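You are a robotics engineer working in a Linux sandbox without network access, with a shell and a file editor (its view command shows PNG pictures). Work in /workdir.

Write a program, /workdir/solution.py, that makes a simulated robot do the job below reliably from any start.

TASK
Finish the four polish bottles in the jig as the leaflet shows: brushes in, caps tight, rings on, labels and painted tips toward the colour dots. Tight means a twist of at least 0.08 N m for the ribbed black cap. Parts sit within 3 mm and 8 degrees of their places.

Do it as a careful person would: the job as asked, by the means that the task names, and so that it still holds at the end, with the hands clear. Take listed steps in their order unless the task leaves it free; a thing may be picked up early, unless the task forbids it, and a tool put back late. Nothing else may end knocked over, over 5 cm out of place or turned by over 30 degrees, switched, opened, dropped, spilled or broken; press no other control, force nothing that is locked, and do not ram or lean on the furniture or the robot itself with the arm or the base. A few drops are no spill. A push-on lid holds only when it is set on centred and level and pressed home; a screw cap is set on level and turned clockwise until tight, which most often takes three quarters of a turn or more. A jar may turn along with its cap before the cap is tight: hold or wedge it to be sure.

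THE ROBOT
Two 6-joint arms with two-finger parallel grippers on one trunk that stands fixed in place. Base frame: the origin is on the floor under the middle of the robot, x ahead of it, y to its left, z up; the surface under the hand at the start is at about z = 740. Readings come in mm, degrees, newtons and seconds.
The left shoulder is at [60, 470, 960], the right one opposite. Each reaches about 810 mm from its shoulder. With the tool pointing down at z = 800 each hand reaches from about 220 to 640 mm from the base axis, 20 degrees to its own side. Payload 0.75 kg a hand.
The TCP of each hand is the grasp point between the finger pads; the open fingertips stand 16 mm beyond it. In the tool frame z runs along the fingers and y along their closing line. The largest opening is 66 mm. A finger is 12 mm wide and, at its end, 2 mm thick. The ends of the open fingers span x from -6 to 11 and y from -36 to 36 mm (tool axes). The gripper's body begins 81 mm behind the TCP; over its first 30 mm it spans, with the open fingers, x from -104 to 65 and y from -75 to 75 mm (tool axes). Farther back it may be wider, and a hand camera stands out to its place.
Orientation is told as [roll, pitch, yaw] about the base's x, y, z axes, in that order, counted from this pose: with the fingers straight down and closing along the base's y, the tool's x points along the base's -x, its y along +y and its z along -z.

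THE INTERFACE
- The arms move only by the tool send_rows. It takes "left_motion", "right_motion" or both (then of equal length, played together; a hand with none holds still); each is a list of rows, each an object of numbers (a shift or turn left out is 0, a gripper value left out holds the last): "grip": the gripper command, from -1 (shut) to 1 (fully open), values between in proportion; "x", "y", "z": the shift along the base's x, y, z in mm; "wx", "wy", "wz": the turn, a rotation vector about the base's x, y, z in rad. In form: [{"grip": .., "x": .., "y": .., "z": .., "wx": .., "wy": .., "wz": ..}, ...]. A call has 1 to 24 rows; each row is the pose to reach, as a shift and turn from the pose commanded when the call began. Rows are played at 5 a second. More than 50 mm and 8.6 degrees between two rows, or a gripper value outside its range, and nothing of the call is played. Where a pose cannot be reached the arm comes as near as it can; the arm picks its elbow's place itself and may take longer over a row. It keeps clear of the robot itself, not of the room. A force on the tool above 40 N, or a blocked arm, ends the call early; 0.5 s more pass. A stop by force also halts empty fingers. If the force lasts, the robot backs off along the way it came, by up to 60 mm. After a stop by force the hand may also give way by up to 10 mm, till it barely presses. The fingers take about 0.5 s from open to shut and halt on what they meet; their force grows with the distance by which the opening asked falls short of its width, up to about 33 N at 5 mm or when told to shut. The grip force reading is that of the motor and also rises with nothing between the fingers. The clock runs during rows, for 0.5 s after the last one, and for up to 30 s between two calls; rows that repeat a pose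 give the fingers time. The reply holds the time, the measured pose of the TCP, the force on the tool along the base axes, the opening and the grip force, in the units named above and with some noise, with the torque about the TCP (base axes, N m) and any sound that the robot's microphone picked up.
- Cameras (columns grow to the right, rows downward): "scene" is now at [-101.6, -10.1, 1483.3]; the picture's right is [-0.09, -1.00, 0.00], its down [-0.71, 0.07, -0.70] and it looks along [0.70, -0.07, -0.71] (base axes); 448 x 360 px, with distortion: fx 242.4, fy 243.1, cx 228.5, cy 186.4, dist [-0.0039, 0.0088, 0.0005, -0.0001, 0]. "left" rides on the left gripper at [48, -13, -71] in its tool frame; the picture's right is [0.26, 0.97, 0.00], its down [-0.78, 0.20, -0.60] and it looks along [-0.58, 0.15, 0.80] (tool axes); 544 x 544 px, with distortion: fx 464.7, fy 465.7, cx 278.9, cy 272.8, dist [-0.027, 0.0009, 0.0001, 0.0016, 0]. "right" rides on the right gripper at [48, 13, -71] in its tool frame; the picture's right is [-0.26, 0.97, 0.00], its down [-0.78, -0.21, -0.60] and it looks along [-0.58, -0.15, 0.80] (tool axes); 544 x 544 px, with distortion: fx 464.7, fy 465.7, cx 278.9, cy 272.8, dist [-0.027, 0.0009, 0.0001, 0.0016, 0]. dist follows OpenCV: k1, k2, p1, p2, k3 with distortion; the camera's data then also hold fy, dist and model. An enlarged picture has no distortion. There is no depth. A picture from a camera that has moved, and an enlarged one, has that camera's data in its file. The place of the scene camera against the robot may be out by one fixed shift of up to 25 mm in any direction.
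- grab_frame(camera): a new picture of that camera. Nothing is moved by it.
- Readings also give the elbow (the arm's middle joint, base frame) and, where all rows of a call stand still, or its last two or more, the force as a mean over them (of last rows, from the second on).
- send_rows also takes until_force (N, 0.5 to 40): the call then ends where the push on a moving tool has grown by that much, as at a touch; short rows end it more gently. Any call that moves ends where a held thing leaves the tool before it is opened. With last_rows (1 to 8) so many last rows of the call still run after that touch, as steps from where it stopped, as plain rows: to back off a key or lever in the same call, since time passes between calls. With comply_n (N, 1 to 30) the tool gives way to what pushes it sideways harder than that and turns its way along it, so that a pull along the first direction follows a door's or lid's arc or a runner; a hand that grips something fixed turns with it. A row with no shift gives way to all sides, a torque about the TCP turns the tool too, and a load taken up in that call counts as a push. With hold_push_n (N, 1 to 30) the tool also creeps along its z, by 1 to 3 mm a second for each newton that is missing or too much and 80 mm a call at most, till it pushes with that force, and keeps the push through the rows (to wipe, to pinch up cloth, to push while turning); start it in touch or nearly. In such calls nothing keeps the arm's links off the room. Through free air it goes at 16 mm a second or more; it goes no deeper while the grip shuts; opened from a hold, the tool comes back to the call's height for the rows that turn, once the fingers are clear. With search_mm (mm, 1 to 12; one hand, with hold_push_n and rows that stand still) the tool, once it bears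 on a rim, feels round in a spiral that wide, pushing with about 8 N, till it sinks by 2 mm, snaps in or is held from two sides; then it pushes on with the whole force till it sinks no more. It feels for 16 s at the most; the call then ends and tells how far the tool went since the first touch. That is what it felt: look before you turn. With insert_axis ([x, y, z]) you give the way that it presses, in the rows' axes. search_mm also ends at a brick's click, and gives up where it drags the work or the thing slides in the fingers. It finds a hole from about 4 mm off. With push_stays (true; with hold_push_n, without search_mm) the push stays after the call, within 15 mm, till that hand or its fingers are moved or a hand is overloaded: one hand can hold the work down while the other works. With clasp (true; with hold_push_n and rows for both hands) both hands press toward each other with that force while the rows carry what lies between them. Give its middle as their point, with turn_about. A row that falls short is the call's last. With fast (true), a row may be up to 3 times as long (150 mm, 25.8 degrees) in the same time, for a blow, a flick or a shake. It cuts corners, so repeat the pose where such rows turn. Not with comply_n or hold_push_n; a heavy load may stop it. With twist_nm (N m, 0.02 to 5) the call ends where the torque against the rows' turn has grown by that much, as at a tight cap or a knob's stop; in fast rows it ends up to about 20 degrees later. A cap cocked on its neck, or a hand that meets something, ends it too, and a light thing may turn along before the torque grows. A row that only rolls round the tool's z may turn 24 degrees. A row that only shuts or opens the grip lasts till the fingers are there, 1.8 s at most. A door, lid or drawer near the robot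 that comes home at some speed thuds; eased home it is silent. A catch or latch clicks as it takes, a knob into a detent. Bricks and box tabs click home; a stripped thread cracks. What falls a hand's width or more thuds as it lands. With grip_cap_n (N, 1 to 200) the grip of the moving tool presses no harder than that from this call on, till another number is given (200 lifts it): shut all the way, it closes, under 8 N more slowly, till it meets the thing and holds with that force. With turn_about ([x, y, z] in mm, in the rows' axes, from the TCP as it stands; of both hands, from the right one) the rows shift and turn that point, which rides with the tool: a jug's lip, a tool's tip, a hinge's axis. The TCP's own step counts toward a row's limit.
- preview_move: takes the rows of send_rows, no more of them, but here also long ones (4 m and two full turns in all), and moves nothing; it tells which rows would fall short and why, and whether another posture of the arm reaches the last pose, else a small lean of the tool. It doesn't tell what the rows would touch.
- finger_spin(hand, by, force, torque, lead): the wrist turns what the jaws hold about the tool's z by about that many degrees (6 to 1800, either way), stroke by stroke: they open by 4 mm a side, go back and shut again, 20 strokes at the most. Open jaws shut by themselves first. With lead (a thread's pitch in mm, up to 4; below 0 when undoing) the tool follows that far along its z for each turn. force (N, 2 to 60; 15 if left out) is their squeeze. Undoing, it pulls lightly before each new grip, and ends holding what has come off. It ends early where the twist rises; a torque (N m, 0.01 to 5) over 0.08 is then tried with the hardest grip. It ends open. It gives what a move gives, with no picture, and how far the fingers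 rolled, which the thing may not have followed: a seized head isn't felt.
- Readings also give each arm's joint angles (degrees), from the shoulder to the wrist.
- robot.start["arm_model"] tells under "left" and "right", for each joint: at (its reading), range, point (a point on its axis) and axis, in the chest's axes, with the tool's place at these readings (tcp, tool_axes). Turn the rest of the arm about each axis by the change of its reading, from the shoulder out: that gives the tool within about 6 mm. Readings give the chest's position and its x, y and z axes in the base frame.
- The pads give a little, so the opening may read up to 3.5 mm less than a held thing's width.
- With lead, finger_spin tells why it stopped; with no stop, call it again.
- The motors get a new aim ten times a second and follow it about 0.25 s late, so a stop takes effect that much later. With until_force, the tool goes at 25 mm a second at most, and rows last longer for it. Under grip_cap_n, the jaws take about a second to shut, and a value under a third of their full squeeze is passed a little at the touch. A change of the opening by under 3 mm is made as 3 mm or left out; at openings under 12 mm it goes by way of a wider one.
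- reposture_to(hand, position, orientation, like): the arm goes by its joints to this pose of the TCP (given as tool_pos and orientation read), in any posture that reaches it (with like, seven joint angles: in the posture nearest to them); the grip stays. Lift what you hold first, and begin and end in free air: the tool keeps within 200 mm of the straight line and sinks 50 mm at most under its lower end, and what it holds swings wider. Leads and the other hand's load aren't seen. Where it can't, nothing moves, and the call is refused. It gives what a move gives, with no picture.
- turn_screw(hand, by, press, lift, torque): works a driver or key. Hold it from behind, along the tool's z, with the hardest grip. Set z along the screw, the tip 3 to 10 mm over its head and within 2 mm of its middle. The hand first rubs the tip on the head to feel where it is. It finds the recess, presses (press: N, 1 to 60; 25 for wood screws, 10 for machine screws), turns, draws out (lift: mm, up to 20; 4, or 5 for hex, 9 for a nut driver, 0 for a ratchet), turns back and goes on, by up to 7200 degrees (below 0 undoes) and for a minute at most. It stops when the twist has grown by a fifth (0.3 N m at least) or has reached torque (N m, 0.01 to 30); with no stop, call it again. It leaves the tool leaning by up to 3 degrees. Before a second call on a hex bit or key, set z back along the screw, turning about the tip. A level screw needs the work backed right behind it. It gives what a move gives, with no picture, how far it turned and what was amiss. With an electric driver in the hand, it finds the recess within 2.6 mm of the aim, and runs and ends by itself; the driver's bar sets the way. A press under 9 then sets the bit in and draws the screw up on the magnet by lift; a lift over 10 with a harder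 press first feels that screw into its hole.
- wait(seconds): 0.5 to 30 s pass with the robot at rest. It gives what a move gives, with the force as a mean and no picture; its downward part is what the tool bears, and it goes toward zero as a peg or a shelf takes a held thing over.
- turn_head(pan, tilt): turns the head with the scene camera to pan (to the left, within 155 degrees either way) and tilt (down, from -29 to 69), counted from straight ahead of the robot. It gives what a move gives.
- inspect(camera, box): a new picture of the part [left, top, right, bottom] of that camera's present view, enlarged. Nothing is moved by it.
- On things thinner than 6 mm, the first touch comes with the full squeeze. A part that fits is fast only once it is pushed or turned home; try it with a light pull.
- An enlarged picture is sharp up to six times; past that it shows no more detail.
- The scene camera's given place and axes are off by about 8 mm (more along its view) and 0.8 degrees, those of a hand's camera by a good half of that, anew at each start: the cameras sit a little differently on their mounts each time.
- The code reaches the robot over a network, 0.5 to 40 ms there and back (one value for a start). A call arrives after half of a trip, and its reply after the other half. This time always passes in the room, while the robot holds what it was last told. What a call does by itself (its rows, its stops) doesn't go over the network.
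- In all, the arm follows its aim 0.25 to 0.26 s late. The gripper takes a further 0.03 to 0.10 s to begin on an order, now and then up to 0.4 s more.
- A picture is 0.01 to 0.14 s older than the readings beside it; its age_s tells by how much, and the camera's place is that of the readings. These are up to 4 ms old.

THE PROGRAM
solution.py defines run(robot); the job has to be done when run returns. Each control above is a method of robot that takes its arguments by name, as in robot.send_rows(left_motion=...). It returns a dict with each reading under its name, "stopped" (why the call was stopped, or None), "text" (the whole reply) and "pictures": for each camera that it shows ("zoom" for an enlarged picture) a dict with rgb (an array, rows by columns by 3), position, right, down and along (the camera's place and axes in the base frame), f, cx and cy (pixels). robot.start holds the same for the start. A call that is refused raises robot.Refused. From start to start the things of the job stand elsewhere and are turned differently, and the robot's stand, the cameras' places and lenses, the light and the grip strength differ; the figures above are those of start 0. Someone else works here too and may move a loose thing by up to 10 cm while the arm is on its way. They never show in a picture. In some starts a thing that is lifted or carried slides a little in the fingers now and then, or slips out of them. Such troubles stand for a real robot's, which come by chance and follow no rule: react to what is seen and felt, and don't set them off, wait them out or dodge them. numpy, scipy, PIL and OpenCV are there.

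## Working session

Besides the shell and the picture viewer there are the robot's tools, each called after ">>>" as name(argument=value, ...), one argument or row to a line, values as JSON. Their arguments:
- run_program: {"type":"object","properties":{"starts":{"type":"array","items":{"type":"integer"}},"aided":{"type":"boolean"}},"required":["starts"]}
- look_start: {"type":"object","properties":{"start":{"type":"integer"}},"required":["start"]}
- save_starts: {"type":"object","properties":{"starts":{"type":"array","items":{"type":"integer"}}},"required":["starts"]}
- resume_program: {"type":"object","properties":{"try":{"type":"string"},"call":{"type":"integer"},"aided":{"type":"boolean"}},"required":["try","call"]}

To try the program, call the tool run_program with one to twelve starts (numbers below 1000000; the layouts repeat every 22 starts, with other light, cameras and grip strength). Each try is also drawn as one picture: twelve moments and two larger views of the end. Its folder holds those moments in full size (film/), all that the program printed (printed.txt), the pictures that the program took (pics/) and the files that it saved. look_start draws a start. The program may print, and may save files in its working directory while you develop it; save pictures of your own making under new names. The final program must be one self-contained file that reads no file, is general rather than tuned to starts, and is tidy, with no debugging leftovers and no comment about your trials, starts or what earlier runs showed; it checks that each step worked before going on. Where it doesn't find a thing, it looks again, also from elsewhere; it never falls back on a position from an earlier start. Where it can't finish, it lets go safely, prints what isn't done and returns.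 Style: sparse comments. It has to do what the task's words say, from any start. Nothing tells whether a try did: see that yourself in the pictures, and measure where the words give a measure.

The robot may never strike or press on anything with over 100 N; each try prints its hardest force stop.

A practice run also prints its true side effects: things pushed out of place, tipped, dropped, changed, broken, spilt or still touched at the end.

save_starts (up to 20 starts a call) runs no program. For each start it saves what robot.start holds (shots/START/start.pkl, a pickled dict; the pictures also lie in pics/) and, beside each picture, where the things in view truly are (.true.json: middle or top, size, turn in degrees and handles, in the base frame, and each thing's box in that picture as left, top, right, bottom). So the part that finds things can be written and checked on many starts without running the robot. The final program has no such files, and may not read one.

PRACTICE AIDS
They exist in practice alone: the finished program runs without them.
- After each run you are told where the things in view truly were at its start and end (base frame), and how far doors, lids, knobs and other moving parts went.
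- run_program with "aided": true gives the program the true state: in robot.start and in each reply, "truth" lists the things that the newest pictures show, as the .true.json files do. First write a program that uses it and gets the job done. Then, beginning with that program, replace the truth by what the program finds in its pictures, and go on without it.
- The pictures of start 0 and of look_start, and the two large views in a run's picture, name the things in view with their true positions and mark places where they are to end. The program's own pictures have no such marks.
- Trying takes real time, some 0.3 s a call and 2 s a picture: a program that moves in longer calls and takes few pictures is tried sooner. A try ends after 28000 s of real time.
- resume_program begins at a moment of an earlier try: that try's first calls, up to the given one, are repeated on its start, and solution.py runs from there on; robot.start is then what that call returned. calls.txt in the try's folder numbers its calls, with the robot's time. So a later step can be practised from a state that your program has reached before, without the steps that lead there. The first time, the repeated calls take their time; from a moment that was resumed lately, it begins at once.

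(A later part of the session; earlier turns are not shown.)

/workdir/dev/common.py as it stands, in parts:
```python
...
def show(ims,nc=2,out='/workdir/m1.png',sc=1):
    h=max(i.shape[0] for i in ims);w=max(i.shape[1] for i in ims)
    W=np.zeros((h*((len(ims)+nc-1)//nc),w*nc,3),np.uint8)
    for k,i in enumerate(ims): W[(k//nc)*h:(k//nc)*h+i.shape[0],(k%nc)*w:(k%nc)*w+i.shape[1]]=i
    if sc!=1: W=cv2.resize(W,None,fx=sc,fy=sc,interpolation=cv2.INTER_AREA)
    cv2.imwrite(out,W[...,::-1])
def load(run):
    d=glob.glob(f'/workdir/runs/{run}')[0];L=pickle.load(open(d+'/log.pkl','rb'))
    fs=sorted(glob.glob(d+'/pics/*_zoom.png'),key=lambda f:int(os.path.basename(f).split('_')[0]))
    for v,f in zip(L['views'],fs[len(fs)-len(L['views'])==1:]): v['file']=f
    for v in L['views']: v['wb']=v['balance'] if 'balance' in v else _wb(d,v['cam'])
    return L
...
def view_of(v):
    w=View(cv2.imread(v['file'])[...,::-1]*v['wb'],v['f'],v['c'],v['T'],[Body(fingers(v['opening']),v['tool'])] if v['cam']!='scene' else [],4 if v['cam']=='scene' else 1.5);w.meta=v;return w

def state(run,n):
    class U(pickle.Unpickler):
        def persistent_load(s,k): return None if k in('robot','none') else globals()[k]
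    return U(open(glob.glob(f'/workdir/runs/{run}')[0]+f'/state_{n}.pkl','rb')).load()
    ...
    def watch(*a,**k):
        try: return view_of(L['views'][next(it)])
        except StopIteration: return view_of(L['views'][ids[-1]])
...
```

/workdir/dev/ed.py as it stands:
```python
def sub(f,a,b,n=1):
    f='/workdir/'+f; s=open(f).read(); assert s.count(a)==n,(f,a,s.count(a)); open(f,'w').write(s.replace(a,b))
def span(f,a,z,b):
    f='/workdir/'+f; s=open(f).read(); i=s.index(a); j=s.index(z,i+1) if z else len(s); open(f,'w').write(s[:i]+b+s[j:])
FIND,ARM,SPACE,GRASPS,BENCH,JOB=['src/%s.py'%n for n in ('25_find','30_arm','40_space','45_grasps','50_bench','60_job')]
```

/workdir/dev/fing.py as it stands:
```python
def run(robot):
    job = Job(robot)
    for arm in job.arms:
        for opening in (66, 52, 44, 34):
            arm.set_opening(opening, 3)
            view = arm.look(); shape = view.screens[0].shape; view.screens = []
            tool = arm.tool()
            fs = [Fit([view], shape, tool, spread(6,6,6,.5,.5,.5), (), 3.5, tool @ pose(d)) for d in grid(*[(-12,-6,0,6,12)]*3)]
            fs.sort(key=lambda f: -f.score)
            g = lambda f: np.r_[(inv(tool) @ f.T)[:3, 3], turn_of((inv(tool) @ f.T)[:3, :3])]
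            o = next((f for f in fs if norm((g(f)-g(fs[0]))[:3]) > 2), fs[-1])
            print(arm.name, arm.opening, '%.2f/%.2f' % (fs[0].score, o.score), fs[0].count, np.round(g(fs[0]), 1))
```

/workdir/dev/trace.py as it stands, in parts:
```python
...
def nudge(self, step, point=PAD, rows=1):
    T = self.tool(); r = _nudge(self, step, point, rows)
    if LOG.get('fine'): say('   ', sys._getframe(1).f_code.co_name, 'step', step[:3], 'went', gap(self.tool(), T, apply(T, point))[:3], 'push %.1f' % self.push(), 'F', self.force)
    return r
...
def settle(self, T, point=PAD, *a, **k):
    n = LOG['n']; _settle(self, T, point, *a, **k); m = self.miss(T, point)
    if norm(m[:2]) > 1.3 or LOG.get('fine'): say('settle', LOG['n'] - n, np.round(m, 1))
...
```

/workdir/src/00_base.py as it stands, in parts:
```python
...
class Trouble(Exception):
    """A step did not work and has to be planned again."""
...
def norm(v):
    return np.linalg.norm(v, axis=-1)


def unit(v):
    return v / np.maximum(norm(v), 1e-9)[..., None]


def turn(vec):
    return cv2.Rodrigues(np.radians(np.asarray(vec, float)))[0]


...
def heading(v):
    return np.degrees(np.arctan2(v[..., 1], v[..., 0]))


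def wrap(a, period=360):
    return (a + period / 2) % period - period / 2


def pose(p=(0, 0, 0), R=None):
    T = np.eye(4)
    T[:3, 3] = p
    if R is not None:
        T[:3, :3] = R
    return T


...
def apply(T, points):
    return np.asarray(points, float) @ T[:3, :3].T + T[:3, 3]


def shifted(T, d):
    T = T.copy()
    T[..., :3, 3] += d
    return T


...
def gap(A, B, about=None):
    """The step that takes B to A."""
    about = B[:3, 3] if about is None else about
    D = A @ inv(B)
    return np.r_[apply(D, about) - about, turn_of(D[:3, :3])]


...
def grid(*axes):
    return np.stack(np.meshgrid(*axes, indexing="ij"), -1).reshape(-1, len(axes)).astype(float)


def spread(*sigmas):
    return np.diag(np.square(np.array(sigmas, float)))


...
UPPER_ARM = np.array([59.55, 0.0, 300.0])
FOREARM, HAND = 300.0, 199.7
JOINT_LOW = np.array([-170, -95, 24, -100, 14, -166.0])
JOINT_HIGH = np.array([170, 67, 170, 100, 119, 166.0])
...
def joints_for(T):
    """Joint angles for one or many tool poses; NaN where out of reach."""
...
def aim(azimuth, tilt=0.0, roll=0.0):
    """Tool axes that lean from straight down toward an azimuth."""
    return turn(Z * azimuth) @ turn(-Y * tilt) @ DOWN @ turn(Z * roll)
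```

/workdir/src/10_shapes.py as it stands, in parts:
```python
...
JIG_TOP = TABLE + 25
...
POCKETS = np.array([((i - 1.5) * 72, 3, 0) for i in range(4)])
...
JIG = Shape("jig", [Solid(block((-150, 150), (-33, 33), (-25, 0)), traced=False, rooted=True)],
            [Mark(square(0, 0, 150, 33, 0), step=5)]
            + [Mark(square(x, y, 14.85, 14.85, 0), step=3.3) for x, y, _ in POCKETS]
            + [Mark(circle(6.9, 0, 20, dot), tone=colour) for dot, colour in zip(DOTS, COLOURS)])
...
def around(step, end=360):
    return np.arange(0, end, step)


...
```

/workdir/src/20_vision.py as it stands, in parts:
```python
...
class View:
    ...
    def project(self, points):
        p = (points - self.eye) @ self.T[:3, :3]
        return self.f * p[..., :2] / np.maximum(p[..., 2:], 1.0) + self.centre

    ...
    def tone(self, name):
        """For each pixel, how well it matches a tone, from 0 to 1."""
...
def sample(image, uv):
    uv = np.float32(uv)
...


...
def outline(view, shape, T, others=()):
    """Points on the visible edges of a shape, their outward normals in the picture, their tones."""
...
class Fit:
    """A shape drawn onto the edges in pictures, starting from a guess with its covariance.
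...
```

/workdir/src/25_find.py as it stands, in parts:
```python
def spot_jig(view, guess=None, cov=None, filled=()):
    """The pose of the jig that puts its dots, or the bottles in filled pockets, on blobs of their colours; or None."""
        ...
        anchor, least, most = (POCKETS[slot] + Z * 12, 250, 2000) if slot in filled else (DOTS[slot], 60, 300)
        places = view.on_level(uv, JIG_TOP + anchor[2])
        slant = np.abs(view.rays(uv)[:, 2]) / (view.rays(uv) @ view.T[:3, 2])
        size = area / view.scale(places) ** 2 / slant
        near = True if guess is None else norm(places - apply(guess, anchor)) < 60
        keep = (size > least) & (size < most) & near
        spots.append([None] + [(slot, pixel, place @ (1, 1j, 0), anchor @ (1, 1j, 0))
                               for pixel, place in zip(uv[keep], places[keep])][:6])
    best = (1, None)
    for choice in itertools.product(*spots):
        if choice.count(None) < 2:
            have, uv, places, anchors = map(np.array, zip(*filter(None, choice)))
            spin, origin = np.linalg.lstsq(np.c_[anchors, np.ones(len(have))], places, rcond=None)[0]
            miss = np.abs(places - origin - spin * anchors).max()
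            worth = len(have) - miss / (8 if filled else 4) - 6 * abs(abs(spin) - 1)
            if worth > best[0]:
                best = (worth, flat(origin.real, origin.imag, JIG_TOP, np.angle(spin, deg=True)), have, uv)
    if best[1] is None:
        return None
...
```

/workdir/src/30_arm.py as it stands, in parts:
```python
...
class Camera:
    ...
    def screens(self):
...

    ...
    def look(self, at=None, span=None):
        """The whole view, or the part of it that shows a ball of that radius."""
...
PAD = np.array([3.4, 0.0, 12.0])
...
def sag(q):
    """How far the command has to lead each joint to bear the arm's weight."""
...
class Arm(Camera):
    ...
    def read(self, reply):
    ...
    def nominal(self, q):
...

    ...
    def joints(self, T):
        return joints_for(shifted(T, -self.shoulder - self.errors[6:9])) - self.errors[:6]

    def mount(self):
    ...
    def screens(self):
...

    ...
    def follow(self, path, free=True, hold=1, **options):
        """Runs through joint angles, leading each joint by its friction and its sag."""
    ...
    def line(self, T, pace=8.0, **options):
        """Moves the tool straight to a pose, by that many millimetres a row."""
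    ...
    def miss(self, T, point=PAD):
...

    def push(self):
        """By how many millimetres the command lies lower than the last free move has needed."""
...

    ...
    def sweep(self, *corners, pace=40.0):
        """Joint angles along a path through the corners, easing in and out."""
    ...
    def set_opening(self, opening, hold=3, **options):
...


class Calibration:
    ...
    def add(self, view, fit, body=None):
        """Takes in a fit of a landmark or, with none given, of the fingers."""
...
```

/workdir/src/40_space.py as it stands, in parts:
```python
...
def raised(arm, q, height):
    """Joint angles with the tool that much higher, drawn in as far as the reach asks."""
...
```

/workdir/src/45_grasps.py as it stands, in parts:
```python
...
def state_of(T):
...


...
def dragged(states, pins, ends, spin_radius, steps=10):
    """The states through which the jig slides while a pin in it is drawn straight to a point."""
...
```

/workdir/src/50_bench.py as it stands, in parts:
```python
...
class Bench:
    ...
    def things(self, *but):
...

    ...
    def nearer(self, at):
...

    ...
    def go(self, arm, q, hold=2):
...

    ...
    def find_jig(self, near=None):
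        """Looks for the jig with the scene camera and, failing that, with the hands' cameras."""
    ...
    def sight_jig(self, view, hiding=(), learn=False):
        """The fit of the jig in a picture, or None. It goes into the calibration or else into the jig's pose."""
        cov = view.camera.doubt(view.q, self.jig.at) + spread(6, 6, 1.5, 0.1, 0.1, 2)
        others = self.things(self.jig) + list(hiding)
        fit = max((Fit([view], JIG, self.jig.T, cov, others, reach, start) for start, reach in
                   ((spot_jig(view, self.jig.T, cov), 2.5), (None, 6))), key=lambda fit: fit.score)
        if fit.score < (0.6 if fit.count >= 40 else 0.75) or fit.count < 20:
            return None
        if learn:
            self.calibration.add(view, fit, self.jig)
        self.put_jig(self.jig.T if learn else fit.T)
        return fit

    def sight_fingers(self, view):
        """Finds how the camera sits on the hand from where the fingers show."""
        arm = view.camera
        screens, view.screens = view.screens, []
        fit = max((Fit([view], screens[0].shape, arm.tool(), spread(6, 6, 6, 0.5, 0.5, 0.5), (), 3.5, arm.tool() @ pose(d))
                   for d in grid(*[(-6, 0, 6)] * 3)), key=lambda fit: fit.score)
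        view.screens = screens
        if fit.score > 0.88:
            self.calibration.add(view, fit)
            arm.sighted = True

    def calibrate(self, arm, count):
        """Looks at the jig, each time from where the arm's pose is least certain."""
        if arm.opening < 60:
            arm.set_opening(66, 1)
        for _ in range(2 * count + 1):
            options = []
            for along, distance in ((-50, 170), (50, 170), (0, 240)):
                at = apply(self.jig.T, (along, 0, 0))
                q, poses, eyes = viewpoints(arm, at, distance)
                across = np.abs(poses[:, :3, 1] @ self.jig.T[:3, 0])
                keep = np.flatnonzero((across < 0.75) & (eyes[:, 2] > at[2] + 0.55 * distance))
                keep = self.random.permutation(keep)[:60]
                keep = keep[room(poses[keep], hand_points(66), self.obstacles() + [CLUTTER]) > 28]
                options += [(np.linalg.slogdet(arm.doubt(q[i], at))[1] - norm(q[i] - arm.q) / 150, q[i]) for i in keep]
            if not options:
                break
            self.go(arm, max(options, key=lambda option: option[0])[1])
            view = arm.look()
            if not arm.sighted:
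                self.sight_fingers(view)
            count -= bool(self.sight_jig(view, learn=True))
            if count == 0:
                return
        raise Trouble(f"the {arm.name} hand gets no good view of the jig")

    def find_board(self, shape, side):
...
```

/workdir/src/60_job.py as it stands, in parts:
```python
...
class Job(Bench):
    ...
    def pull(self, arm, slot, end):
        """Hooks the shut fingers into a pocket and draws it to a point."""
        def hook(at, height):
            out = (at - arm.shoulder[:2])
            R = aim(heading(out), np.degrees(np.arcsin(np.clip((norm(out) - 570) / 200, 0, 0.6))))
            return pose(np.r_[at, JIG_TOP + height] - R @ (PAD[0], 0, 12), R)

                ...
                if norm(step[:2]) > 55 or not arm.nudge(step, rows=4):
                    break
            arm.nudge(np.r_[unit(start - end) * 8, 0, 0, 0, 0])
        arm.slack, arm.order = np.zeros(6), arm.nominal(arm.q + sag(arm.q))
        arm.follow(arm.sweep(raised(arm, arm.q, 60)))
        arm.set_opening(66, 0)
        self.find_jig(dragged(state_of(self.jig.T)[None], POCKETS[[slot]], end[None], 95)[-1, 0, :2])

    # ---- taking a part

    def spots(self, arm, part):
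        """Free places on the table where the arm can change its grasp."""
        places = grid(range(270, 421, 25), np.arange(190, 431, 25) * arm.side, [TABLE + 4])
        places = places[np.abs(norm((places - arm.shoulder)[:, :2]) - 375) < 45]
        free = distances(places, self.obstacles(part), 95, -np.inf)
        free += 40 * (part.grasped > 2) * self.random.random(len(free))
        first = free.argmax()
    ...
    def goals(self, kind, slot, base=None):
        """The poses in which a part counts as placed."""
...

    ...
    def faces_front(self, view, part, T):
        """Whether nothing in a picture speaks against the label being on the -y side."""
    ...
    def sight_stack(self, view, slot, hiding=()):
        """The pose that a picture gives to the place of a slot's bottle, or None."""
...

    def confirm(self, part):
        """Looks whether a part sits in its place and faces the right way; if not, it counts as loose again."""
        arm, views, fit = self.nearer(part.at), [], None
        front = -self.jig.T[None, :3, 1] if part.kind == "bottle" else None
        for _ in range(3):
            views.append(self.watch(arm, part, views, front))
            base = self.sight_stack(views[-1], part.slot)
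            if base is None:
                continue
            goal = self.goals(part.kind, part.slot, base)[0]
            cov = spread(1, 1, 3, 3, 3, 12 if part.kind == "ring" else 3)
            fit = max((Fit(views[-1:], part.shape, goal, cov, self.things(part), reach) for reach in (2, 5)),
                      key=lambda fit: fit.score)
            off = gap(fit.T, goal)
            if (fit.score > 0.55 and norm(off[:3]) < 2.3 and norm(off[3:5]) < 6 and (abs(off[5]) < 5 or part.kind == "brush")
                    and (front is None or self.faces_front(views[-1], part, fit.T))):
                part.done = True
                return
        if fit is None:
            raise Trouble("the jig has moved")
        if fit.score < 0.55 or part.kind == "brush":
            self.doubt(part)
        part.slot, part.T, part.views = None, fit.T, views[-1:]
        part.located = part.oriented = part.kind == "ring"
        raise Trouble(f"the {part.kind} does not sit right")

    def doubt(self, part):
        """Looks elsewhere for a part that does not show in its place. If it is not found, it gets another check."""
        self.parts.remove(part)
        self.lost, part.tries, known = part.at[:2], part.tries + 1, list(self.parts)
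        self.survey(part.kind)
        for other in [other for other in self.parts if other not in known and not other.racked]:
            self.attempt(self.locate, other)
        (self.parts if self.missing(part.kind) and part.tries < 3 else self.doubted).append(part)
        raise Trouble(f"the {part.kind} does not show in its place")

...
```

>>> run_program(
  starts=[17,20,12],
  aided=true,
)

```text
start 17: the program ran to its end; ended at 19 s after 16 calls; force stops 0; side effects: none; picture: runs/039_start17/film.png
truly, at the start (base frame, mm): capping jig middle [567.0, 20.0, 752.0], turned 147.0 degrees; square pink bottle middle [670.0, 274.0, 772.0], turned -5.0 degrees; bottle brush middle [477.0, -209.0, 778.0], turned -90.0 degrees; pink swatch ring middle [590.0, 391.0, 751.0], turned -93.0 degrees; square teal bottle middle [610.0, 263.0, 772.0], turned -131.0 degrees; bottle brush middle [543.0, -209.0, 778.0], turned -90.0 degrees; teal swatch ring middle [707.0, 363.0, 756.0], turned -80.0 degrees; square purple bottle middle [561.0, 199.0, 754.0], turned -174.0 degrees; bottle brush middle [609.0, -209.0, 778.0], turned -90.0 degrees; purple swatch ring middle [525.0, 323.0, 753.0], turned 109.0 degrees; square orange bottle middle [502.0, 241.0, 772.0], turned -173.0 degrees; bottle brush middle [675.0, -209.0, 778.0], turned -90.0 degrees; orange swatch ring middle [608.0, 348.0, 753.0], turned -90.0 degrees; ribbed black cap middle [458.0, -292.0, 758.0], turned 135.0 degrees; ribbed black cap middle [508.0, -178.0, 758.0], turned -66.0 degrees; ribbed black cap middle [609.0, -281.0, 766.0], turned -90.0 degrees
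truly, at the end (base frame, mm): capping jig middle [567.0, 20.0, 752.0], turned 147.0 degrees; square pink bottle middle [670.0, 274.0, 772.0], turned -5.0 degrees; pink swatch ring middle [590.0, 391.0, 751.0], turned -93.0 degrees; square teal bottle middle [610.0, 263.0, 772.0], turned -131.0 degrees; bottle brush middle [543.0, -209.0, 778.0], turned -90.0 degrees; teal swatch ring middle [707.0, 363.0, 756.0], turned -80.0 degrees; square purple bottle middle [561.0, 199.0, 754.0], turned -174.0 degrees; bottle brush middle [609.0, -209.0, 778.0], turned -90.0 degrees; purple swatch ring middle [525.0, 323.0, 753.0], turned 109.0 degrees; square orange bottle middle [502.0, 241.0, 772.0], turned -173.0 degrees; bottle brush middle [675.0, -209.0, 778.0], turned -90.0 degrees; orange swatch ring middle [608.0, 348.0, 753.0], turned -90.0 degrees; ribbed black cap middle [458.0, -292.0, 758.0], turned 135.0 degrees; ribbed black cap middle [508.0, -178.0, 758.0], turned -66.0 degrees; ribbed black cap middle [609.0, -281.0, 766.0], turned -90.0 degrees; ribbed black cap middle [675.0, -281.0, 766.0], turned -90.0 degrees
left 66.0 0.98/0.92 79 [ 1.8  1.1 -3.3  0.   0.1  0.6]
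left 51.9 0.97/0.92 99 [ 1.9  1.1 -3.4  0.1  0.   0.6]
left 44.0 0.98/0.93 108 [ 1.7  1.1 -3.2  0.   0.   0.6]
left 34.1 0.98/0.94 120 [ 1.6  1.2 -2.8  0.  -0.   0.6]
right 66.0 0.91/0.87 53 [  7.8   5.8 -10.1   0.2   0.   -0.3]
right 51.9 0.97/0.64 60 [  8.5   6.8 -12.7  -0.    0.2  -0. ]
right 44.0 0.97/0.68 70 [  8.4   6.7 -12.4  -0.1   0.3  -0.1]
right 34.1 0.93/0.71 82 [  8.3   6.7 -12.1  -0.1   0.3  -0.1]

start 20: the program ran to its end; ended at 19 s after 16 calls; force stops 0; side effects: none; picture: runs/039_start20/film.png
truly, at the start (base frame, mm): capping jig middle [544.0, 99.0, 752.0], turned -39.0 degrees; square pink bottle middle [669.0, 300.0, 772.0], turned -144.0 degrees; pink swatch ring middle [539.0, 378.0, 753.0], turned -101.0 degrees; square teal bottle middle [477.0, 272.0, 772.0], turned -90.0 degrees; teal swatch ring middle [656.0, 371.0, 753.0], turned 4.0 degrees; square purple bottle middle [731.0, 253.0, 765.0], turned 91.0 degrees; bottle brush middle [609.0, -209.0, 778.0], turned -90.0 degrees; purple swatch ring middle [478.0, 327.0, 753.0], turned 175.0 degrees; square orange bottle middle [543.0, 272.0, 772.0], turned -90.0 degrees; bottle brush middle [675.0, -209.0, 778.0], turned -90.0 degrees; orange swatch ring middle [608.0, 374.0, 753.0], turned -6.0 degrees; ribbed black cap middle [453.0, -243.0, 758.0], turned 22.0 degrees; ribbed black cap middle [561.0, -366.0, 750.0], turned 142.0 degrees; ribbed black cap middle [483.0, -179.0, 758.0], turned -67.0 degrees; ribbed black cap middle [526.0, -262.0, 758.0], turned 148.0 degrees; bottle board middle [576.0, 310.0, 744.0], turned -90.0 degrees
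truly, at the end (base frame, mm): capping jig middle [544.0, 99.0, 752.0], turned -39.0 degrees; square pink bottle middle [669.0, 300.0, 772.0], turned -144.0 degrees; pink swatch ring middle [539.0, 378.0, 753.0], turned -101.0 degrees; square teal bottle middle [477.0, 272.0, 772.0], turned -90.0 degrees; teal swatch ring middle [656.0, 371.0, 753.0], turned 4.0 degrees; square purple bottle middle [731.0, 253.0, 765.0], turned 91.0 degrees; purple swatch ring middle [478.0, 327.0, 753.0], turned 175.0 degrees; square orange bottle middle [543.0, 272.0, 772.0], turned -90.0 degrees; orange swatch ring middle [608.0, 374.0, 753.0], turned -6.0 degrees; ribbed black cap middle [453.0, -243.0, 758.0], turned 22.0 degrees; ribbed black cap middle [561.0, -366.0, 750.0], turned 142.0 degrees; ribbed black cap middle [483.0, -179.0, 758.0], turned -67.0 degrees; ribbed black cap middle [526.0, -262.0, 758.0], turned 148.0 degrees; bottle board middle [576.0, 310.0, 744.0], turned -90.0 degrees; brush board middle [576.0, -245.0, 765.0], turned -90.0 degrees
left 66.0 0.98/0.90 102 [-1.6 -2.8  7.1  0.   0.2  0.1]
left 52.0 0.98/0.92 122 [-1.6 -2.8  7.1  0.   0.1  0.1]
left 43.9 0.98/0.92 131 [-1.5 -2.8  6.8  0.   0.1  0.1]
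left 34.0 0.95/0.90 142 [-1.6 -2.8  7.1  0.   0.1  0.1]
right 66.0 0.92/0.83 85 [-2.3  2.7 -0.8 -0.1  0.1 -0.3]
right 52.0 0.97/0.91 104 [-2.3  2.7 -0.9 -0.2  0.1 -0.4]
right 43.9 0.98/0.93 115 [-2.2  2.7 -1.1 -0.2  0.1 -0.4]
right 34.0 0.98/0.92 127 [-2.3  2.7 -0.9 -0.2  0.1 -0.4]

start 12: the program ran to its end; ended at 20 s after 16 calls; force stops 0; side effects: none; picture: runs/039_start12/film.png
truly, at the start (base frame, mm): capping jig middle [552.0, 1.0, 752.0], turned 83.0 degrees; square pink bottle middle [609.0, 272.0, 772.0], turned -90.0 degrees; pink swatch ring middle [542.0, 348.0, 753.0], turned -90.0 degrees; square teal bottle middle [599.0, 192.0, 754.0], turned 112.0 degrees; bottle brush middle [543.0, -209.0, 778.0], turned -90.0 degrees; teal swatch ring middle [674.0, 360.0, 753.0], turned -99.0 degrees; square purple bottle middle [619.0, 423.0, 754.0], turned -116.0 degrees; bottle brush middle [609.0, -209.0, 778.0], turned -90.0 degrees; purple swatch ring middle [476.0, 348.0, 753.0], turned -90.0 degrees; square orange bottle middle [675.0, 259.0, 772.0], turned -25.0 degrees; bottle brush middle [675.0, -209.0, 778.0], turned -90.0 degrees; orange swatch ring middle [608.0, 348.0, 753.0], turned -90.0 degrees; ribbed black cap middle [477.0, -281.0, 766.0], turned -90.0 degrees; ribbed black cap middle [432.0, -308.0, 755.0], turned -145.0 degrees; ribbed black cap middle [549.0, -334.0, 750.0], turned -94.0 degrees; ribbed black cap middle [527.0, -257.0, 758.0], turned 134.0 degrees
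truly, at the end (base frame, mm): capping jig middle [552.0, 1.0, 752.0], turned 83.0 degrees; square pink bottle middle [609.0, 272.0, 772.0], turned -90.0 degrees; pink swatch ring middle [542.0, 348.0, 753.0], turned -90.0 degrees; square teal bottle middle [599.0, 192.0, 754.0], turned 112.0 degrees; teal swatch ring middle [674.0, 360.0, 753.0], turned -99.0 degrees; square purple bottle middle [619.0, 423.0, 754.0], turned -116.0 degrees; purple swatch ring middle [476.0, 348.0, 753.0], turned -90.0 degrees; square orange bottle middle [675.0, 259.0, 772.0], turned -25.0 degrees; bottle brush middle [675.0, -209.0, 778.0], turned -90.0 degrees; orange swatch ring middle [608.0, 348.0, 753.0], turned -90.0 degrees; ribbed black cap middle [477.0, -281.0, 766.0], turned -90.0 degrees; ribbed black cap middle [432.0, -308.0, 755.0], turned -145.0 degrees; ribbed black cap middle [549.0, -334.0, 750.0], turned -94.0 degrees; ribbed black cap middle [527.0, -257.0, 758.0], turned 134.0 degrees; bottle board middle [576.0, 310.0, 744.0], turned -90.0 degrees; brush board middle [576.0, -245.0, 765.0], turned -90.0 degrees
left 66.0 0.98/0.91 95 [-1.3  5.3  0.3  0.3 -0.2  0.4]
left 52.0 0.98/0.93 111 [-1.3  5.3  0.4  0.2 -0.3  0.4]
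left 43.9 0.97/0.93 121 [-1.2  5.3  0.2  0.2 -0.3  0.4]
left 34.0 0.96/0.94 131 [-1.4  5.4  0.5  0.2 -0.3  0.4]
right 66.0 0.96/0.66 53 [ 12.1   4.  -10.1   0.2   0.1  -0.5]
right 52.0 0.97/0.65 64 [12.   3.9 -9.9  0.1  0.2 -0.6]
right 43.9 0.97/0.66 71 [ 12.1   3.9 -10.2   0.1   0.2  -0.6]
right 34.0 0.98/0.72 83 [ 12.    3.9 -10.    0.1   0.2  -0.6]
```

```bash
cd /workdir && cat > /tmp/c.py <<'E'
exec(open('/workdir/dev/common.py').read())
L=load('038_start20')
for n,k,r in L['moves']:
    if n in (1840,1842,1844,1846,1874,1876,1906): print(n,r['left_joint angles'],r['left_elbow'],r['left_tool_pos'],r['left_orientation'],r['left_contact_force'],r.get('stopped'))
print([ (i,v['n'],v['cam'],v['tag']) for i,v in enumerate(L['views']) if 1835<v['n']<1850])
import itertools
E=np.array([r['left_elbow'] for d in glob.glob('/workdir/runs/03[5-8]*') if os.path.exists(d+'/log.pkl') for n,k,r in pickle.load(open(d+'/log.pkl','rb')).get('moves',[])])
print(E.min(0),E.max(0),np.percentile(E[:,1],[90,99,99.9]))
E
python3 /tmp/c.py; ls runs/038_start20/film | head -20
```

```text
1840 [8.2, -43.5, 0.0, 157.9, 4.0, 42.5, 42.2] [-101.9, 493.2, 1218.0] [245.4, 433.8, 911.7] [-18.7, -14.4, 38.8] [5.8, -0.8, 1.1] None
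1842 [1.4, -12.6, 0.0, 145.3, 37.0, 18.5, 24.0] [53.1, 470.0, 1265.7] [376.8, 423.9, 896.8] [-33.2, -7.6, 57.2] [-6.5, -1.7, 0.8] None
1844 [50.5, -18.9, 0.0, 143.3, 3.9, 32.2, 43.6] [34.0, 500.9, 1263.1] [236.8, 244.5, 910.6] [-18.9, -14.4, -1.5] [0.5, 2.5, -4.4] None
1846 [71.5, -29.4, 0.0, 150.5, -8.4, 54.2, 65.6] [30.0, 560.0, 1250.9] [139.6, 307.9, 898.2] [-1.0, -8.4, -10.4] [3.2, 1.2, -3.2] stopped in row 10 (left hand): the arm was blocked (upper arm on something outside); the commanded pose is now the measured one
1874 [51.2, -18.8, 0.0, 143.4, 3.4, 31.9, 45.2] [35.1, 500.8, 1262.9] [234.5, 242.7, 910.0] [-19.1, -14.3, -1.0] [5.5, -4.6, -0.5] None
1876 [55.1, -35.6, 0.0, 150.1, -1.2, 47.5, 37.9] [-11.9, 573.1, 1239.1] [182.2, 300.6, 924.5] [-10.4, -14.9, -16.5] [0.8, 2.2, -3.8] stopped in row 7 (left hand): the arm was blocked (upper arm on something outside); the commanded pose is now the measured one
1906 [63.7, -33.3, 0.0, 149.6, -3.0, 47.7, 46.7] [9.0, 572.9, 1244.0] [159.5, 286.2, 918.3] [-9.9, -12.8, -17.6] [1.9, 2.4, -2.3] stopped in row 7 (left hand): the arm was blocked (upper arm on something outside); the commanded pose is now the measured one
[(535, 1837, 'left', 'watch'), (536, 1839, 'left', 'watch'), (537, 1841, 'left', 'watch'), (538, 1843, 'left', 'watch'), (539, 1845, 'left', 'watch'), (540, 1848, 'scene', 'overlook'), (541, 1849, 'scene', 'find_jig')]
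[-101.9  175.1 1019. ] [ 359.   573.1 1266.3] [473.1 474.2 527.9]
00_0s.png
01_68s.png
02_167s.png
03_266s.png
04_416s.png
05_793s.png
06_978s.png
07_1352s.png
08_1663s.png
09_2046s.png
10_2788s.png
11_2937s.png
```

View /workdir/runs/038_start20/film.png

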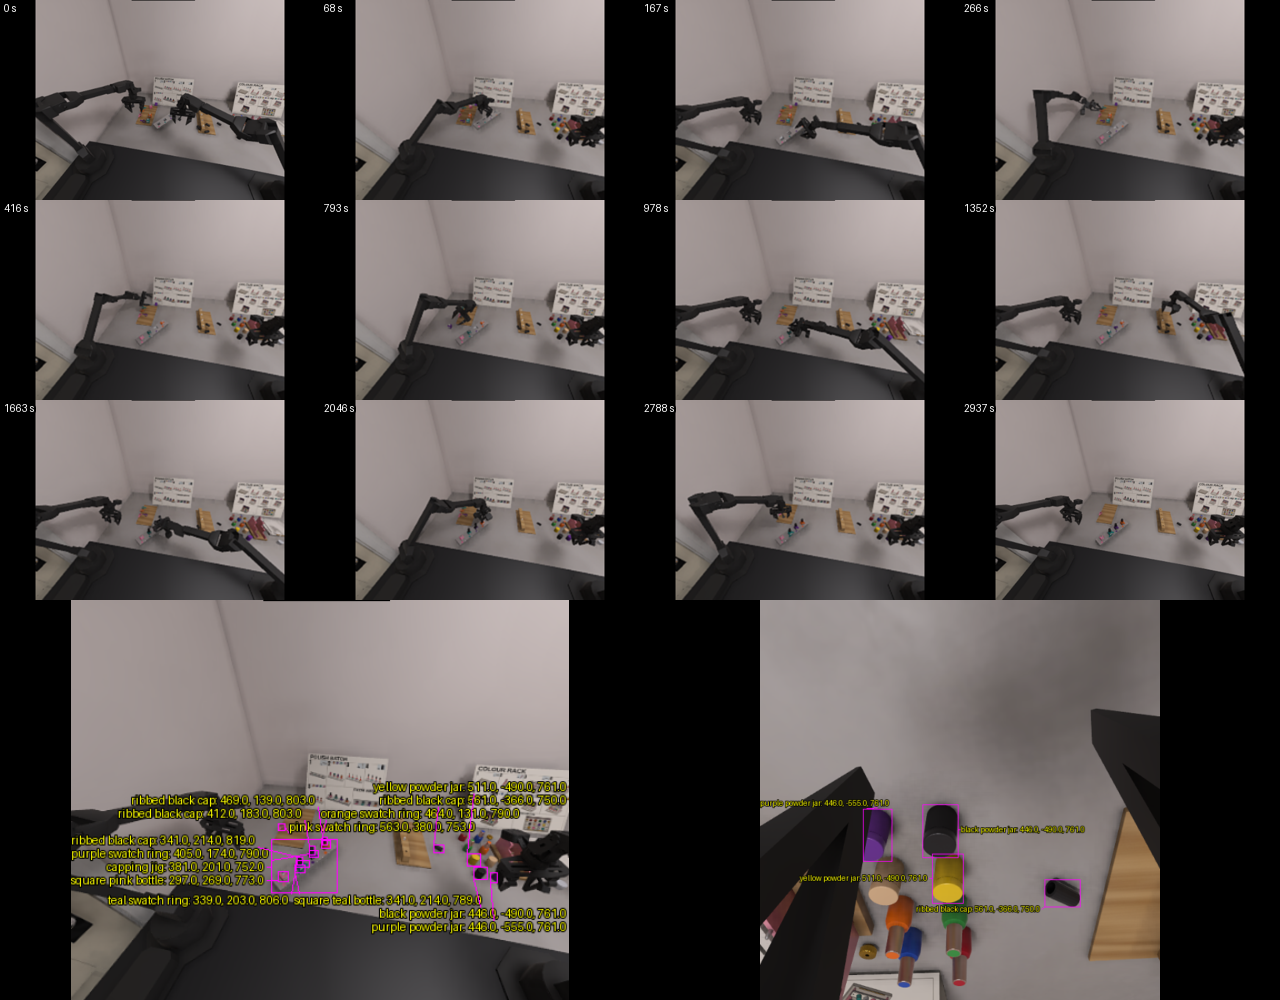

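```bash
cd /workdir && ./ln 038_start20 240 430 | grep -v find_ | cut -c1-170 | head -24; ./vw 038_start20 57,58,74,75,96,97 3 0.65
```

```text
[240 406s v95] survey missing [('cap', 'black', 1)]
[247 429s v98] TROUBLE advance ['bottle', 2] the bottle is not where it was seen
[262 435s v112] survey missing [('cap', 'black', 1)]
[271 464s v116] TROUBLE advance ['bottle', 2] the bottle is not where it was seen
[288 478s v131] survey missing [('bottle', 'purple', 1), ('cap', 'black', 1)]
[300 498s v137] search missing [('cap', 'black', 1)]
[307 517s v140] TROUBLE advance ['bottle', 2] the bottle is not where it was seen
[322 523s v154] survey missing [('cap', 'black', 1)]
[333 556s v158] locate pur-bottle (735.8,252.2,766.7) yaw 91 tilt 48.4 views 4 oriented True [([731.0, 253.0, 765.0], 91.0, 49)]
[333 556s v158] plan pur-bottle left final False cost 10.4 w 28.0 open 44 tilt 42/0 to (370.0,340.0,754.0) yaw 144 tilt 90.0
[344 585s v159] pick pur-bottle (735.3,253.1,767.5) yaw 91 tilt 48.4 opening 26.9 held [-0.51 -0. 0.76]
[346 590s v160] sight_load 0.83 n112 [ 0.2 -1.2 -0.4 -0.5 0. -0.4] 
[351 594s v160] lower short 0.1 miss [-2.9 2.4 -0.1 0.3 0.7 0.3] F [-1.7, -0.3, 8.7]
[354 599s v160] plan pur-bottle left final True cost 5.3 w 28.0 open 44 tilt 54/36 to (415.3,181.2,773.0) yaw -37 tilt 0.0
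[363 614s v161] pick pur-bottle (367.6,335.2,756.8) yaw 144 tilt 89.5 opening 26.9 held [0.53 0. 0.44]
[366 621s v162] sight_load 0.83 n113 [-0. -1.2 -1.4 -0.2 0.7 -0.7] 
[372 630s v162] lower short 13.8 miss [ -2.4 0.4 -13.8 0.5 0.2 -0.1] F [-7.0, 4.9, 12.2]
[375 634s v163] sight_load 0.85 n113 [ 0.1 -0.1 -0.1 0.2 0. 0.1] 
[381 643s v163] lower short 13.9 miss [ -1.5 0.5 -13.9 0.1 0.2 0.1] F [-6.9, 4.6, 11.9]
[384 647s v164] sight_load 0.85 n113 [ 0. -0. -0. 0. -0. -0.] 
[392 661s v164] lower short 16.2 miss [ -4.9 2.2 -16.2 0.5 0.9 -0.2] F [2.2, -0.9, 4.4]
[393 662s v164] TROUBLE advance ['bottle', 2] the bottle does not go in
[399 673s v167] sight_load 0.84 n113 [-0.2 0. 0. -0. -0. -0. ] 
[407 686s v167] lower short 13.4 miss [ -1. 0.3 -13.4 0.3 0. 0.2] F [-7.1, 5.5, 12.5]
```

View /workdir/m1.png

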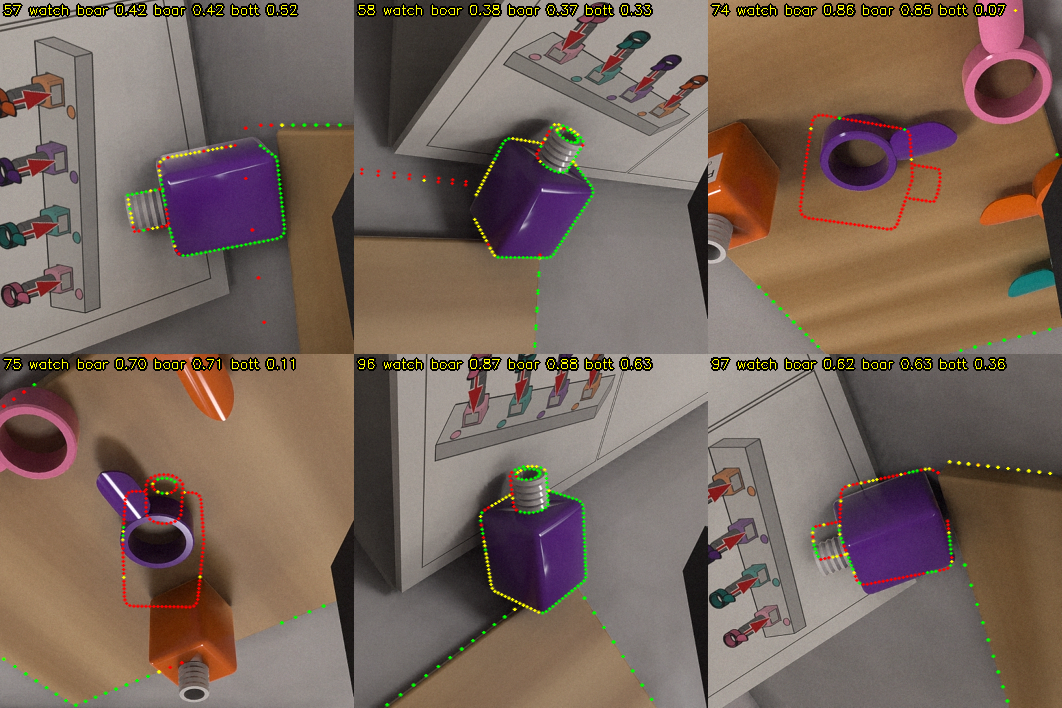

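```bash
cd /workdir && cp -r src /tmp/src_038 && cat > /tmp/e.py <<'E'
exec(open('/workdir/dev/ed.py').read())
# fingers
span(BENCH,'    def sight_fingers(self, view):','    def calibrate(','''    def sight_fingers(self, arm):
        """Finds how the camera sits on the hand from where the fingers show."""
        def worth(fit):
            points, normals, _ = outline(view, fit.shape, fit.T)
            return fit.score - sample(view.tone("black"), (view.project(points) + 5 * normals)[None]).mean()

        arm.set_opening(50)
        view = arm.look()
        shape, tool = view.screens.pop().shape, arm.tool()
        fits = [Fit([view], shape, tool, spread(6, 6, 6, 0.5, 0.5, 0.5), (), 3.5, tool @ pose(d))
                for d in grid(*[range(-12, 13, 6)] * 3)]
        fit = max((fit for fit in fits if fit.score > 0.85), key=worth, default=None)
        if fit and fit.score > 0.92:
            self.calibration.add(view, fit)
            arm.sighted = True
        arm.set_opening(66, 1)

''')
sub(BENCH,'''            view = arm.look()
            if not arm.sighted:
                self.sight_fingers(view)
            count -= bool(self.sight_jig(view, learn=True))
            if count == 0:
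                return
        raise Trouble(f"the {arm.name} hand gets no good view of the jig")''','''            if not arm.sighted:
                self.sight_fingers(arm)
            count -= bool(self.sight_jig(arm.look(), learn=True))
            if count <= 0 and arm.sighted:
                break
        if count > 0:
            raise Trouble(f"the {arm.name} hand gets no good view of the jig")''')
# jig from two dots
sub(FIND,'''    best = (1, None)
    for choice in itertools.product(*spots):
        if choice.count(None) < 2:''','''    best = (1, None)
    for choice in itertools.product(*spots):
        if choice.count(None) < (2 if guess is None else 3):''')
sub(BENCH,'''((spot_jig(view, self.jig.T, cov), 2.5), (None, 6))), key''','''((spot_jig(view, self.jig.T, cov), 2.5), (None, 6), (None, 14))), key''')
# pull
span(JOB,'        def hook(at, height):','    # ---- taking a part','''        def hook(at, z):
            out = at - arm.shoulder[:2]
            R = aim(heading(out), np.degrees(np.arcsin(np.clip((norm(out) - 570) / 200, 0, 0.6))))
            return pose(np.r_[at, z] - R @ (PAD[0], 0, 12), R)

        self.go(arm, arm.joints(hook(apply(self.jig.T, POCKETS[slot])[:2], JIG_TOP + 55)))
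        seen = self.sight_jig(arm.look())
        if not seen:
            self.find_jig(self.jig.at[:2])
            return self.calibrate(arm, 2)
        start, top = apply(seen.T, POCKETS[slot])[:2], apply(seen.T, POCKETS[slot])[2]
        arm.set_opening(0, 2)
        arm.line(hook(start, top + 22), 12)
        arm.settle(hook(start, top + 12), within=2)
        arm.line(hook(start, top - 7), 6)
        if arm.miss(hook(start, top - 7))[2] > -6:
            end = end + unit(end - start) * 11
            for at in np.linspace(start, end, int(norm(end - start) / 30) + 2)[1:]:
                step = arm.miss(hook(at, top - 7))
                step[2] = max(0.7 * step[2], min(arm.push() - 8, 0))
                if norm(step[:2]) > 55 or not arm.nudge(step, rows=4):
                    break
            arm.nudge(np.r_[unit(start - end) * 8, 0, 0, 0, 0])
        arm.slack, arm.order = np.zeros(6), arm.nominal(arm.q + sag(arm.q))
        arm.follow(arm.sweep(raised(arm, arm.q, 60)))
        arm.set_opening(66, 0)
        self.find_jig(dragged(state_of(self.jig.T)[None], POCKETS[[slot]], end[None], 95)[-1, 0, :2])

''')
# elbow
sub('src/00_base.py','[-170, -95, 24,','[-170, -35, 24,')
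sub(ARM,'''        return joints_for(shifted(T, -self.shoulder - self.errors[6:9])) - self.errors[:6]
''','''        """NaN where out of reach, or where the elbow would swing out to the side, toward the wall."""
        q = joints_for(shifted(T, -self.shoulder - self.errors[6:9])) - self.errors[:6]
        swing, lean = np.radians(q[..., :1]), np.radians(q[..., 1:2])
        outward = self.side * np.sin(swing) * (UPPER_ARM[0] * np.cos(lean) + UPPER_ARM[2] * np.sin(lean))
        return np.where(outward < 55, q, np.nan)
''')
E
python3 /tmp/e.py; cat > /tmp/c.py <<'E'
exec(open('/workdir/dev/common.py').read())
# push during drags
for d in sorted(glob.glob('/workdir/runs/038_*')):
    L=pickle.load(open(d+'/log.pkl','rb'));out=[]
    for n,k,r in L['moves']:
        a='left' if 'left_motion' in k else 'right'
        if n<130 and r[a+'_opening']<1 and r[a+'_tool_pos'][2]<790: out.append('%.0f/%.0f'%(k[a+'_motion']['z'],r[a+'_contact_force'][2]))
    print(d[-7:],' '.join(out))
E
python3 /tmp/c.py
```

```text
start10 -11/2 2/2 -19/4 1/-2 2/-1 -0/-0 -2/1 -3/1 -0/6 -10/3 -14/2 -0/0 -1/1 -2/7 -2/6 0/4 -9/4 -17/3 -0/-2 1/-2 -1/-2 -2/2 -3/3 -0/7 -12/3 -18/3 0/10 2/5 0/4
start16 -11/2 -18/2 -1/-1 3/2 -1/0 -2/-1 -2/1 -3/4 -0/9 -10/3 -16/2 0/3 0/2 -2/4 -2/8 -2/10 -3/11 0/8 -11/2 -18/4 -1/-1 3/-3 2/-5 0/-2 0/2 -11/4 0/3 -16/2 1/1 1/6 0/5
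start17 -17/18 -18/2 -1/-2 2/-2 -1/-0 -2/3 -3/4 0/7 -18/3 0/2 2/5 1/5 -1/10 -1/8 -2/13 -2/7 -3/16 0/12 -18/3 1/9 2/11 0/9
start19 -13/3 -2/0 -1/5 -3/10 -4/9 -0/9 -12/3 -18/3 1/1 2/1 1/0 1/3 0/-0 0/-1 -9/2 -19/2 -1/-1 2/-3 0/2 -15/3 -0/3 0/6 0/8 -11/2 -14/2 -1/2 -0/6 0/4
start20 -38/3 -11/4 -13/11 -4/5 -4/4 -3/3 -4/5 -3/9 -4/14 -4/19 -4/2 0/2
start21 -10/3 -13/3 -0/0 -1/1 -1/4 -3/5 -4/9 -4/10 -3/8 -3/14 0/14 -1/3 -18/3 0/-0 2/-0 1/0 -0/1 -1/2 -2/2 0/4
```

```bash
cd /workdir && cat > /tmp/e.py <<'E'
exec(open('/workdir/dev/ed.py').read())
span(JOB,'    def confirm(self, part):','    def doubt(self, part):','''    def sight_seated(self, view, part, goal):
        """The fit of a part at its place; a ring may point any way."""
        tries = [(goal, reach) for reach in (2, 5)]
        tries += [(goal @ pose(R=turn(Z * spin)), 3) for spin in around(12) if part.kind == "ring"]
        cov = spread(1, 1, 3, 3, 3, 12 if part.kind == "ring" else 3)
        return max((Fit([view], part.shape, T, cov, self.things(part), reach) for T, reach in tries),
                   key=lambda fit: (fit.score - 0.4) * (fit.count if part.kind == "ring" else 1))

    def confirm(self, part):
        """Looks whether a part sits in its place and faces the right way; if not, it counts as loose again."""
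        arm, views, sightings = self.nearer(part.at), [], []
        front = None if part.kind == "brush" else -self.jig.T[None, :3, 1]
        for _ in range(3):
            views.append(self.watch(arm, part, views, front))
            base = self.sight_stack(views[-1], part.slot)
            if base is None:
                continue
            goal = self.goals(part.kind, part.slot, base)[0]
            fit = self.sight_seated(views[-1], part, goal)
            sightings.append((fit, views[-1]))
            off, turn_known = gap(fit.T, goal), fit.cov[5, 5] < 2
            if (fit.score > 0.55 and norm(off[:3]) < 2.3 and norm(off[3:5]) < 6
                    and (part.kind == "brush" or (turn_known and abs(off[5]) < 4))
                    and (part.kind != "bottle" or self.faces_front(views[-1], part, fit.T))):
                part.done = True
                return
        if not sightings:
            raise Trouble("the jig has moved")
        fit, view = max(sightings, key=lambda sighting: (sighting[0].score - 0.4) * sighting[0].count)
        if fit.score < 0.55 or part.kind == "brush":
            self.doubt(part)
        part.slot, part.T, part.views = None, fit.T, [view]
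        part.located = part.oriented = part.kind == "ring"
        raise Trouble(f"the {part.kind} does not sit right")

''')
E
python3 /tmp/e.py; cat > /tmp/c.py <<'E'
exec(open('/workdir/dev/common.py').read())
import re
for d in sorted(glob.glob('/workdir/runs/03[6-8]_*')):
    run=os.path.basename(d)
    if not os.path.exists(d+'/log.pkl'): continue
    L=load(run);out=[]
    ev=[(int(m[1]),int(m[2]),m[3]) for m in re.finditer(r'\[(\d+) \d+s v(\d+)\] confirm OK (\w+-\w+)',open(d+'/log.txt').read())]
    for n,vi,nm in ev:
        if 'brush' in nm or not os.path.exists(f'{d}/state_{n}.pkl') or 'file' not in L['views'][vi-1]: continue
        B=state(run,n);p=next(p for p in B.parts if p.colour[:3]+'-'+p.kind==nm)
        v=view_of(L['views'][vi-1]);B.sight_jig=lambda view,hiding=():max((Fit([view],JIG,B.jig.T,spread(6,6,4,1,1,2),B.things(B.jig),r) for r in (2.5,6)),key=lambda f:f.score)
        base=B.sight_stack(v,p.slot);goal=B.goals(p.kind,p.slot,base)[0];f=B.sight_seated(v,p,goal)
        tr={t['name']:t for t in v.meta['truth'] or []}
        try: ty=wrap(next(t for k,t in tr.items() if p.colour in k and p.kind in k)['yaw']-tr['capping jig']['yaw'])
        except Exception: ty=np.nan
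        out.append('%s %.2f n%d %.1f(%.0f)±%.1f'%(nm[4],f.score,f.count,gap(f.T,goal)[5],ty,np.sqrt(f.cov[5,5])))
    print(run[1:],' | '.join(o for o in out if o[0]=='r'),'B',max([float(o.split('±')[1]) for o in out if o[0]=='b'],default=0))
L=load('038_start10');B=state('038_start10',1340);p=next(p for p in B.parts if p.colour=='orange' and p.kind=='ring')
B.sight_jig=lambda view,hiding=():max((Fit([view],JIG,B.jig.T,spread(6,6,4,1,1,2),B.things(B.jig),r) for r in (2.5,6)),key=lambda f:f.score)
for i in (125,126,127,133,134,135):
    v=view_of(L['views'][i]);base=B.sight_stack(v,3);goal=B.goals('ring',3,base)[0];f=B.sight_seated(v,p,goal);print(i,'%.2f'%f.score,f.count,gap(f.T,goal),np.sqrt(f.cov[5,5]))
E
python3 /tmp/c.py
```

```text
36_start13 r 0.86 n37 -0.1(0)±0.6 | r 0.93 n36 0.5(1)±0.5 | r 0.90 n34 -2.0(0)±0.8 B 0.5
36_start18 r 0.87 n37 -0.4(0)±0.6 | r 0.90 n36 -3.7(-3)±0.6 | r 0.70 n30 -1.5(0)±0.8 | r 0.91 n36 0.3(1)±0.5 B 0.4
36_start5 r 0.88 n36 2.2(0)±1.1 | r 0.86 n36 -0.5(0)±0.6 | r 0.88 n36 0.0(0)±0.6 | r 0.90 n36 0.2(0)±0.6 B 0.4
36_start6 r 0.85 n37 -0.2(0)±0.6 | r 0.89 n39 -1.2(-1)±0.5 | r 0.80 n33 -1.3(1)±0.8 | r 0.90 n37 -0.5(0)±0.6 B 0.6
36_start7 r 0.92 n35 -0.3(0)±0.4 | r 0.88 n33 -0.6(0)±0.4 | r 0.78 n38 -0.6(0)±0.6 | r 0.83 n35 0.1(1)±1.0 B 0.5
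36_start8 r 0.66 n40 -0.4(-1)±1.3 | r 0.72 n42 -1.2(-1)±1.9 B 0.4
37_start10 r 0.91 n36 -0.5(0)±0.7 | r 0.87 n21 0.2(0)±0.3 B 0.5
37_start11 r 0.83 n39 -0.4(0)±0.5 | r 0.83 n36 0.7(1)±0.4 | r 0.76 n42 -0.8(0)±1.9 | r 0.89 n22 1.2(1)±0.4 B 0.4
37_start12 r 0.90 n31 1.5(1)±0.6 | r 0.92 n35 0.0(1)±0.5 | r 0.92 n37 0.7(1)±0.6 | r 0.93 n35 -0.6(0)±0.5 B 0.4
37_start14 r 0.84 n38 -4.9(-6)±0.6 | r 0.90 n34 4.6(4)±0.4 | r 0.80 n32 -1.3(0)±0.7 | r 0.91 n34 -0.8(0)±0.9 B 0.5
37_start15 r 0.89 n25 -4.2(-5)±0.5 | r 0.90 n35 0.0(0)±0.5 | r 0.87 n36 0.9(1)±0.6 | r 0.93 n36 0.1(0)±0.4 B 0.4
37_start9 r 0.89 n28 1.1(0)±0.6 | r 0.89 n17 -1.3(-2)±0.3 | r 0.69 n39 5.2(2)±2.0 | r 0.74 n37 -1.7(-1)±1.1 B 0.5
38_start10 r 0.84 n35 0.0(0)±0.5 | r 0.87 n36 -0.6(-1)±0.5 | r 0.90 n35 -0.1(0)±0.5 B 0.5
38_start16 r 0.89 n17 -0.0(-1)±0.3 | r 0.70 n26 -1.3(0)±0.8 | r 0.71 n30 -1.4(-1)±1.0 | r 0.69 n30 -1.4(-1)±1.0 B 0.4
38_start17 r 0.90 n35 0.6(1)±0.5 | r 0.88 n36 -0.1(0)±0.5 | r 0.89 n36 0.2(0)±0.4 | r 0.89 n32 -1.3(0)±0.7 B 0.4
38_start19 r 0.90 n23 0.9(0)±0.3 | r 0.88 n37 0.1(0)±0.6 | r 0.76 n37 -1.2(-1)±1.0 | r 0.93 n36 0.0(0)±0.5 B 0.5
38_start20 r 0.90 n20 4.3(4)±0.4 | r 0.89 n37 -0.5(0)±0.6 B 0.4
38_start21 r 0.85 n40 0.3(0)±0.6 | r 0.82 n37 0.1(0)±0.5 | r 0.80 n38 -0.0(0)±0.6 | r 0.78 n33 -1.6(0)±0.8 B 0.5
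125 0.91 37 [  0.07   1.21   1.39  -3.39   1.5  -21.46] 1.4499000459321125
126 0.90 21 [ -0.37   0.36   0.97   0.86  -0.17 -20.47] 0.3169626564471563
127 0.89 39 [ -0.89   0.23   0.77   2.56  -1.48 -20.97] 1.5035570817795254
133 0.48 22 [-0.01  1.23  1.19 -0.9   0.35 10.1 ] 0.5056986097903552
134 0.76 39 [ -0.48   0.21   0.73   1.45  -0.25 -25.65] 2.1772917608692937
135 0.73 29 [ -0.22   0.68   0.35  -2.86  -0.63 -25.61] 0.3157206158705751
```

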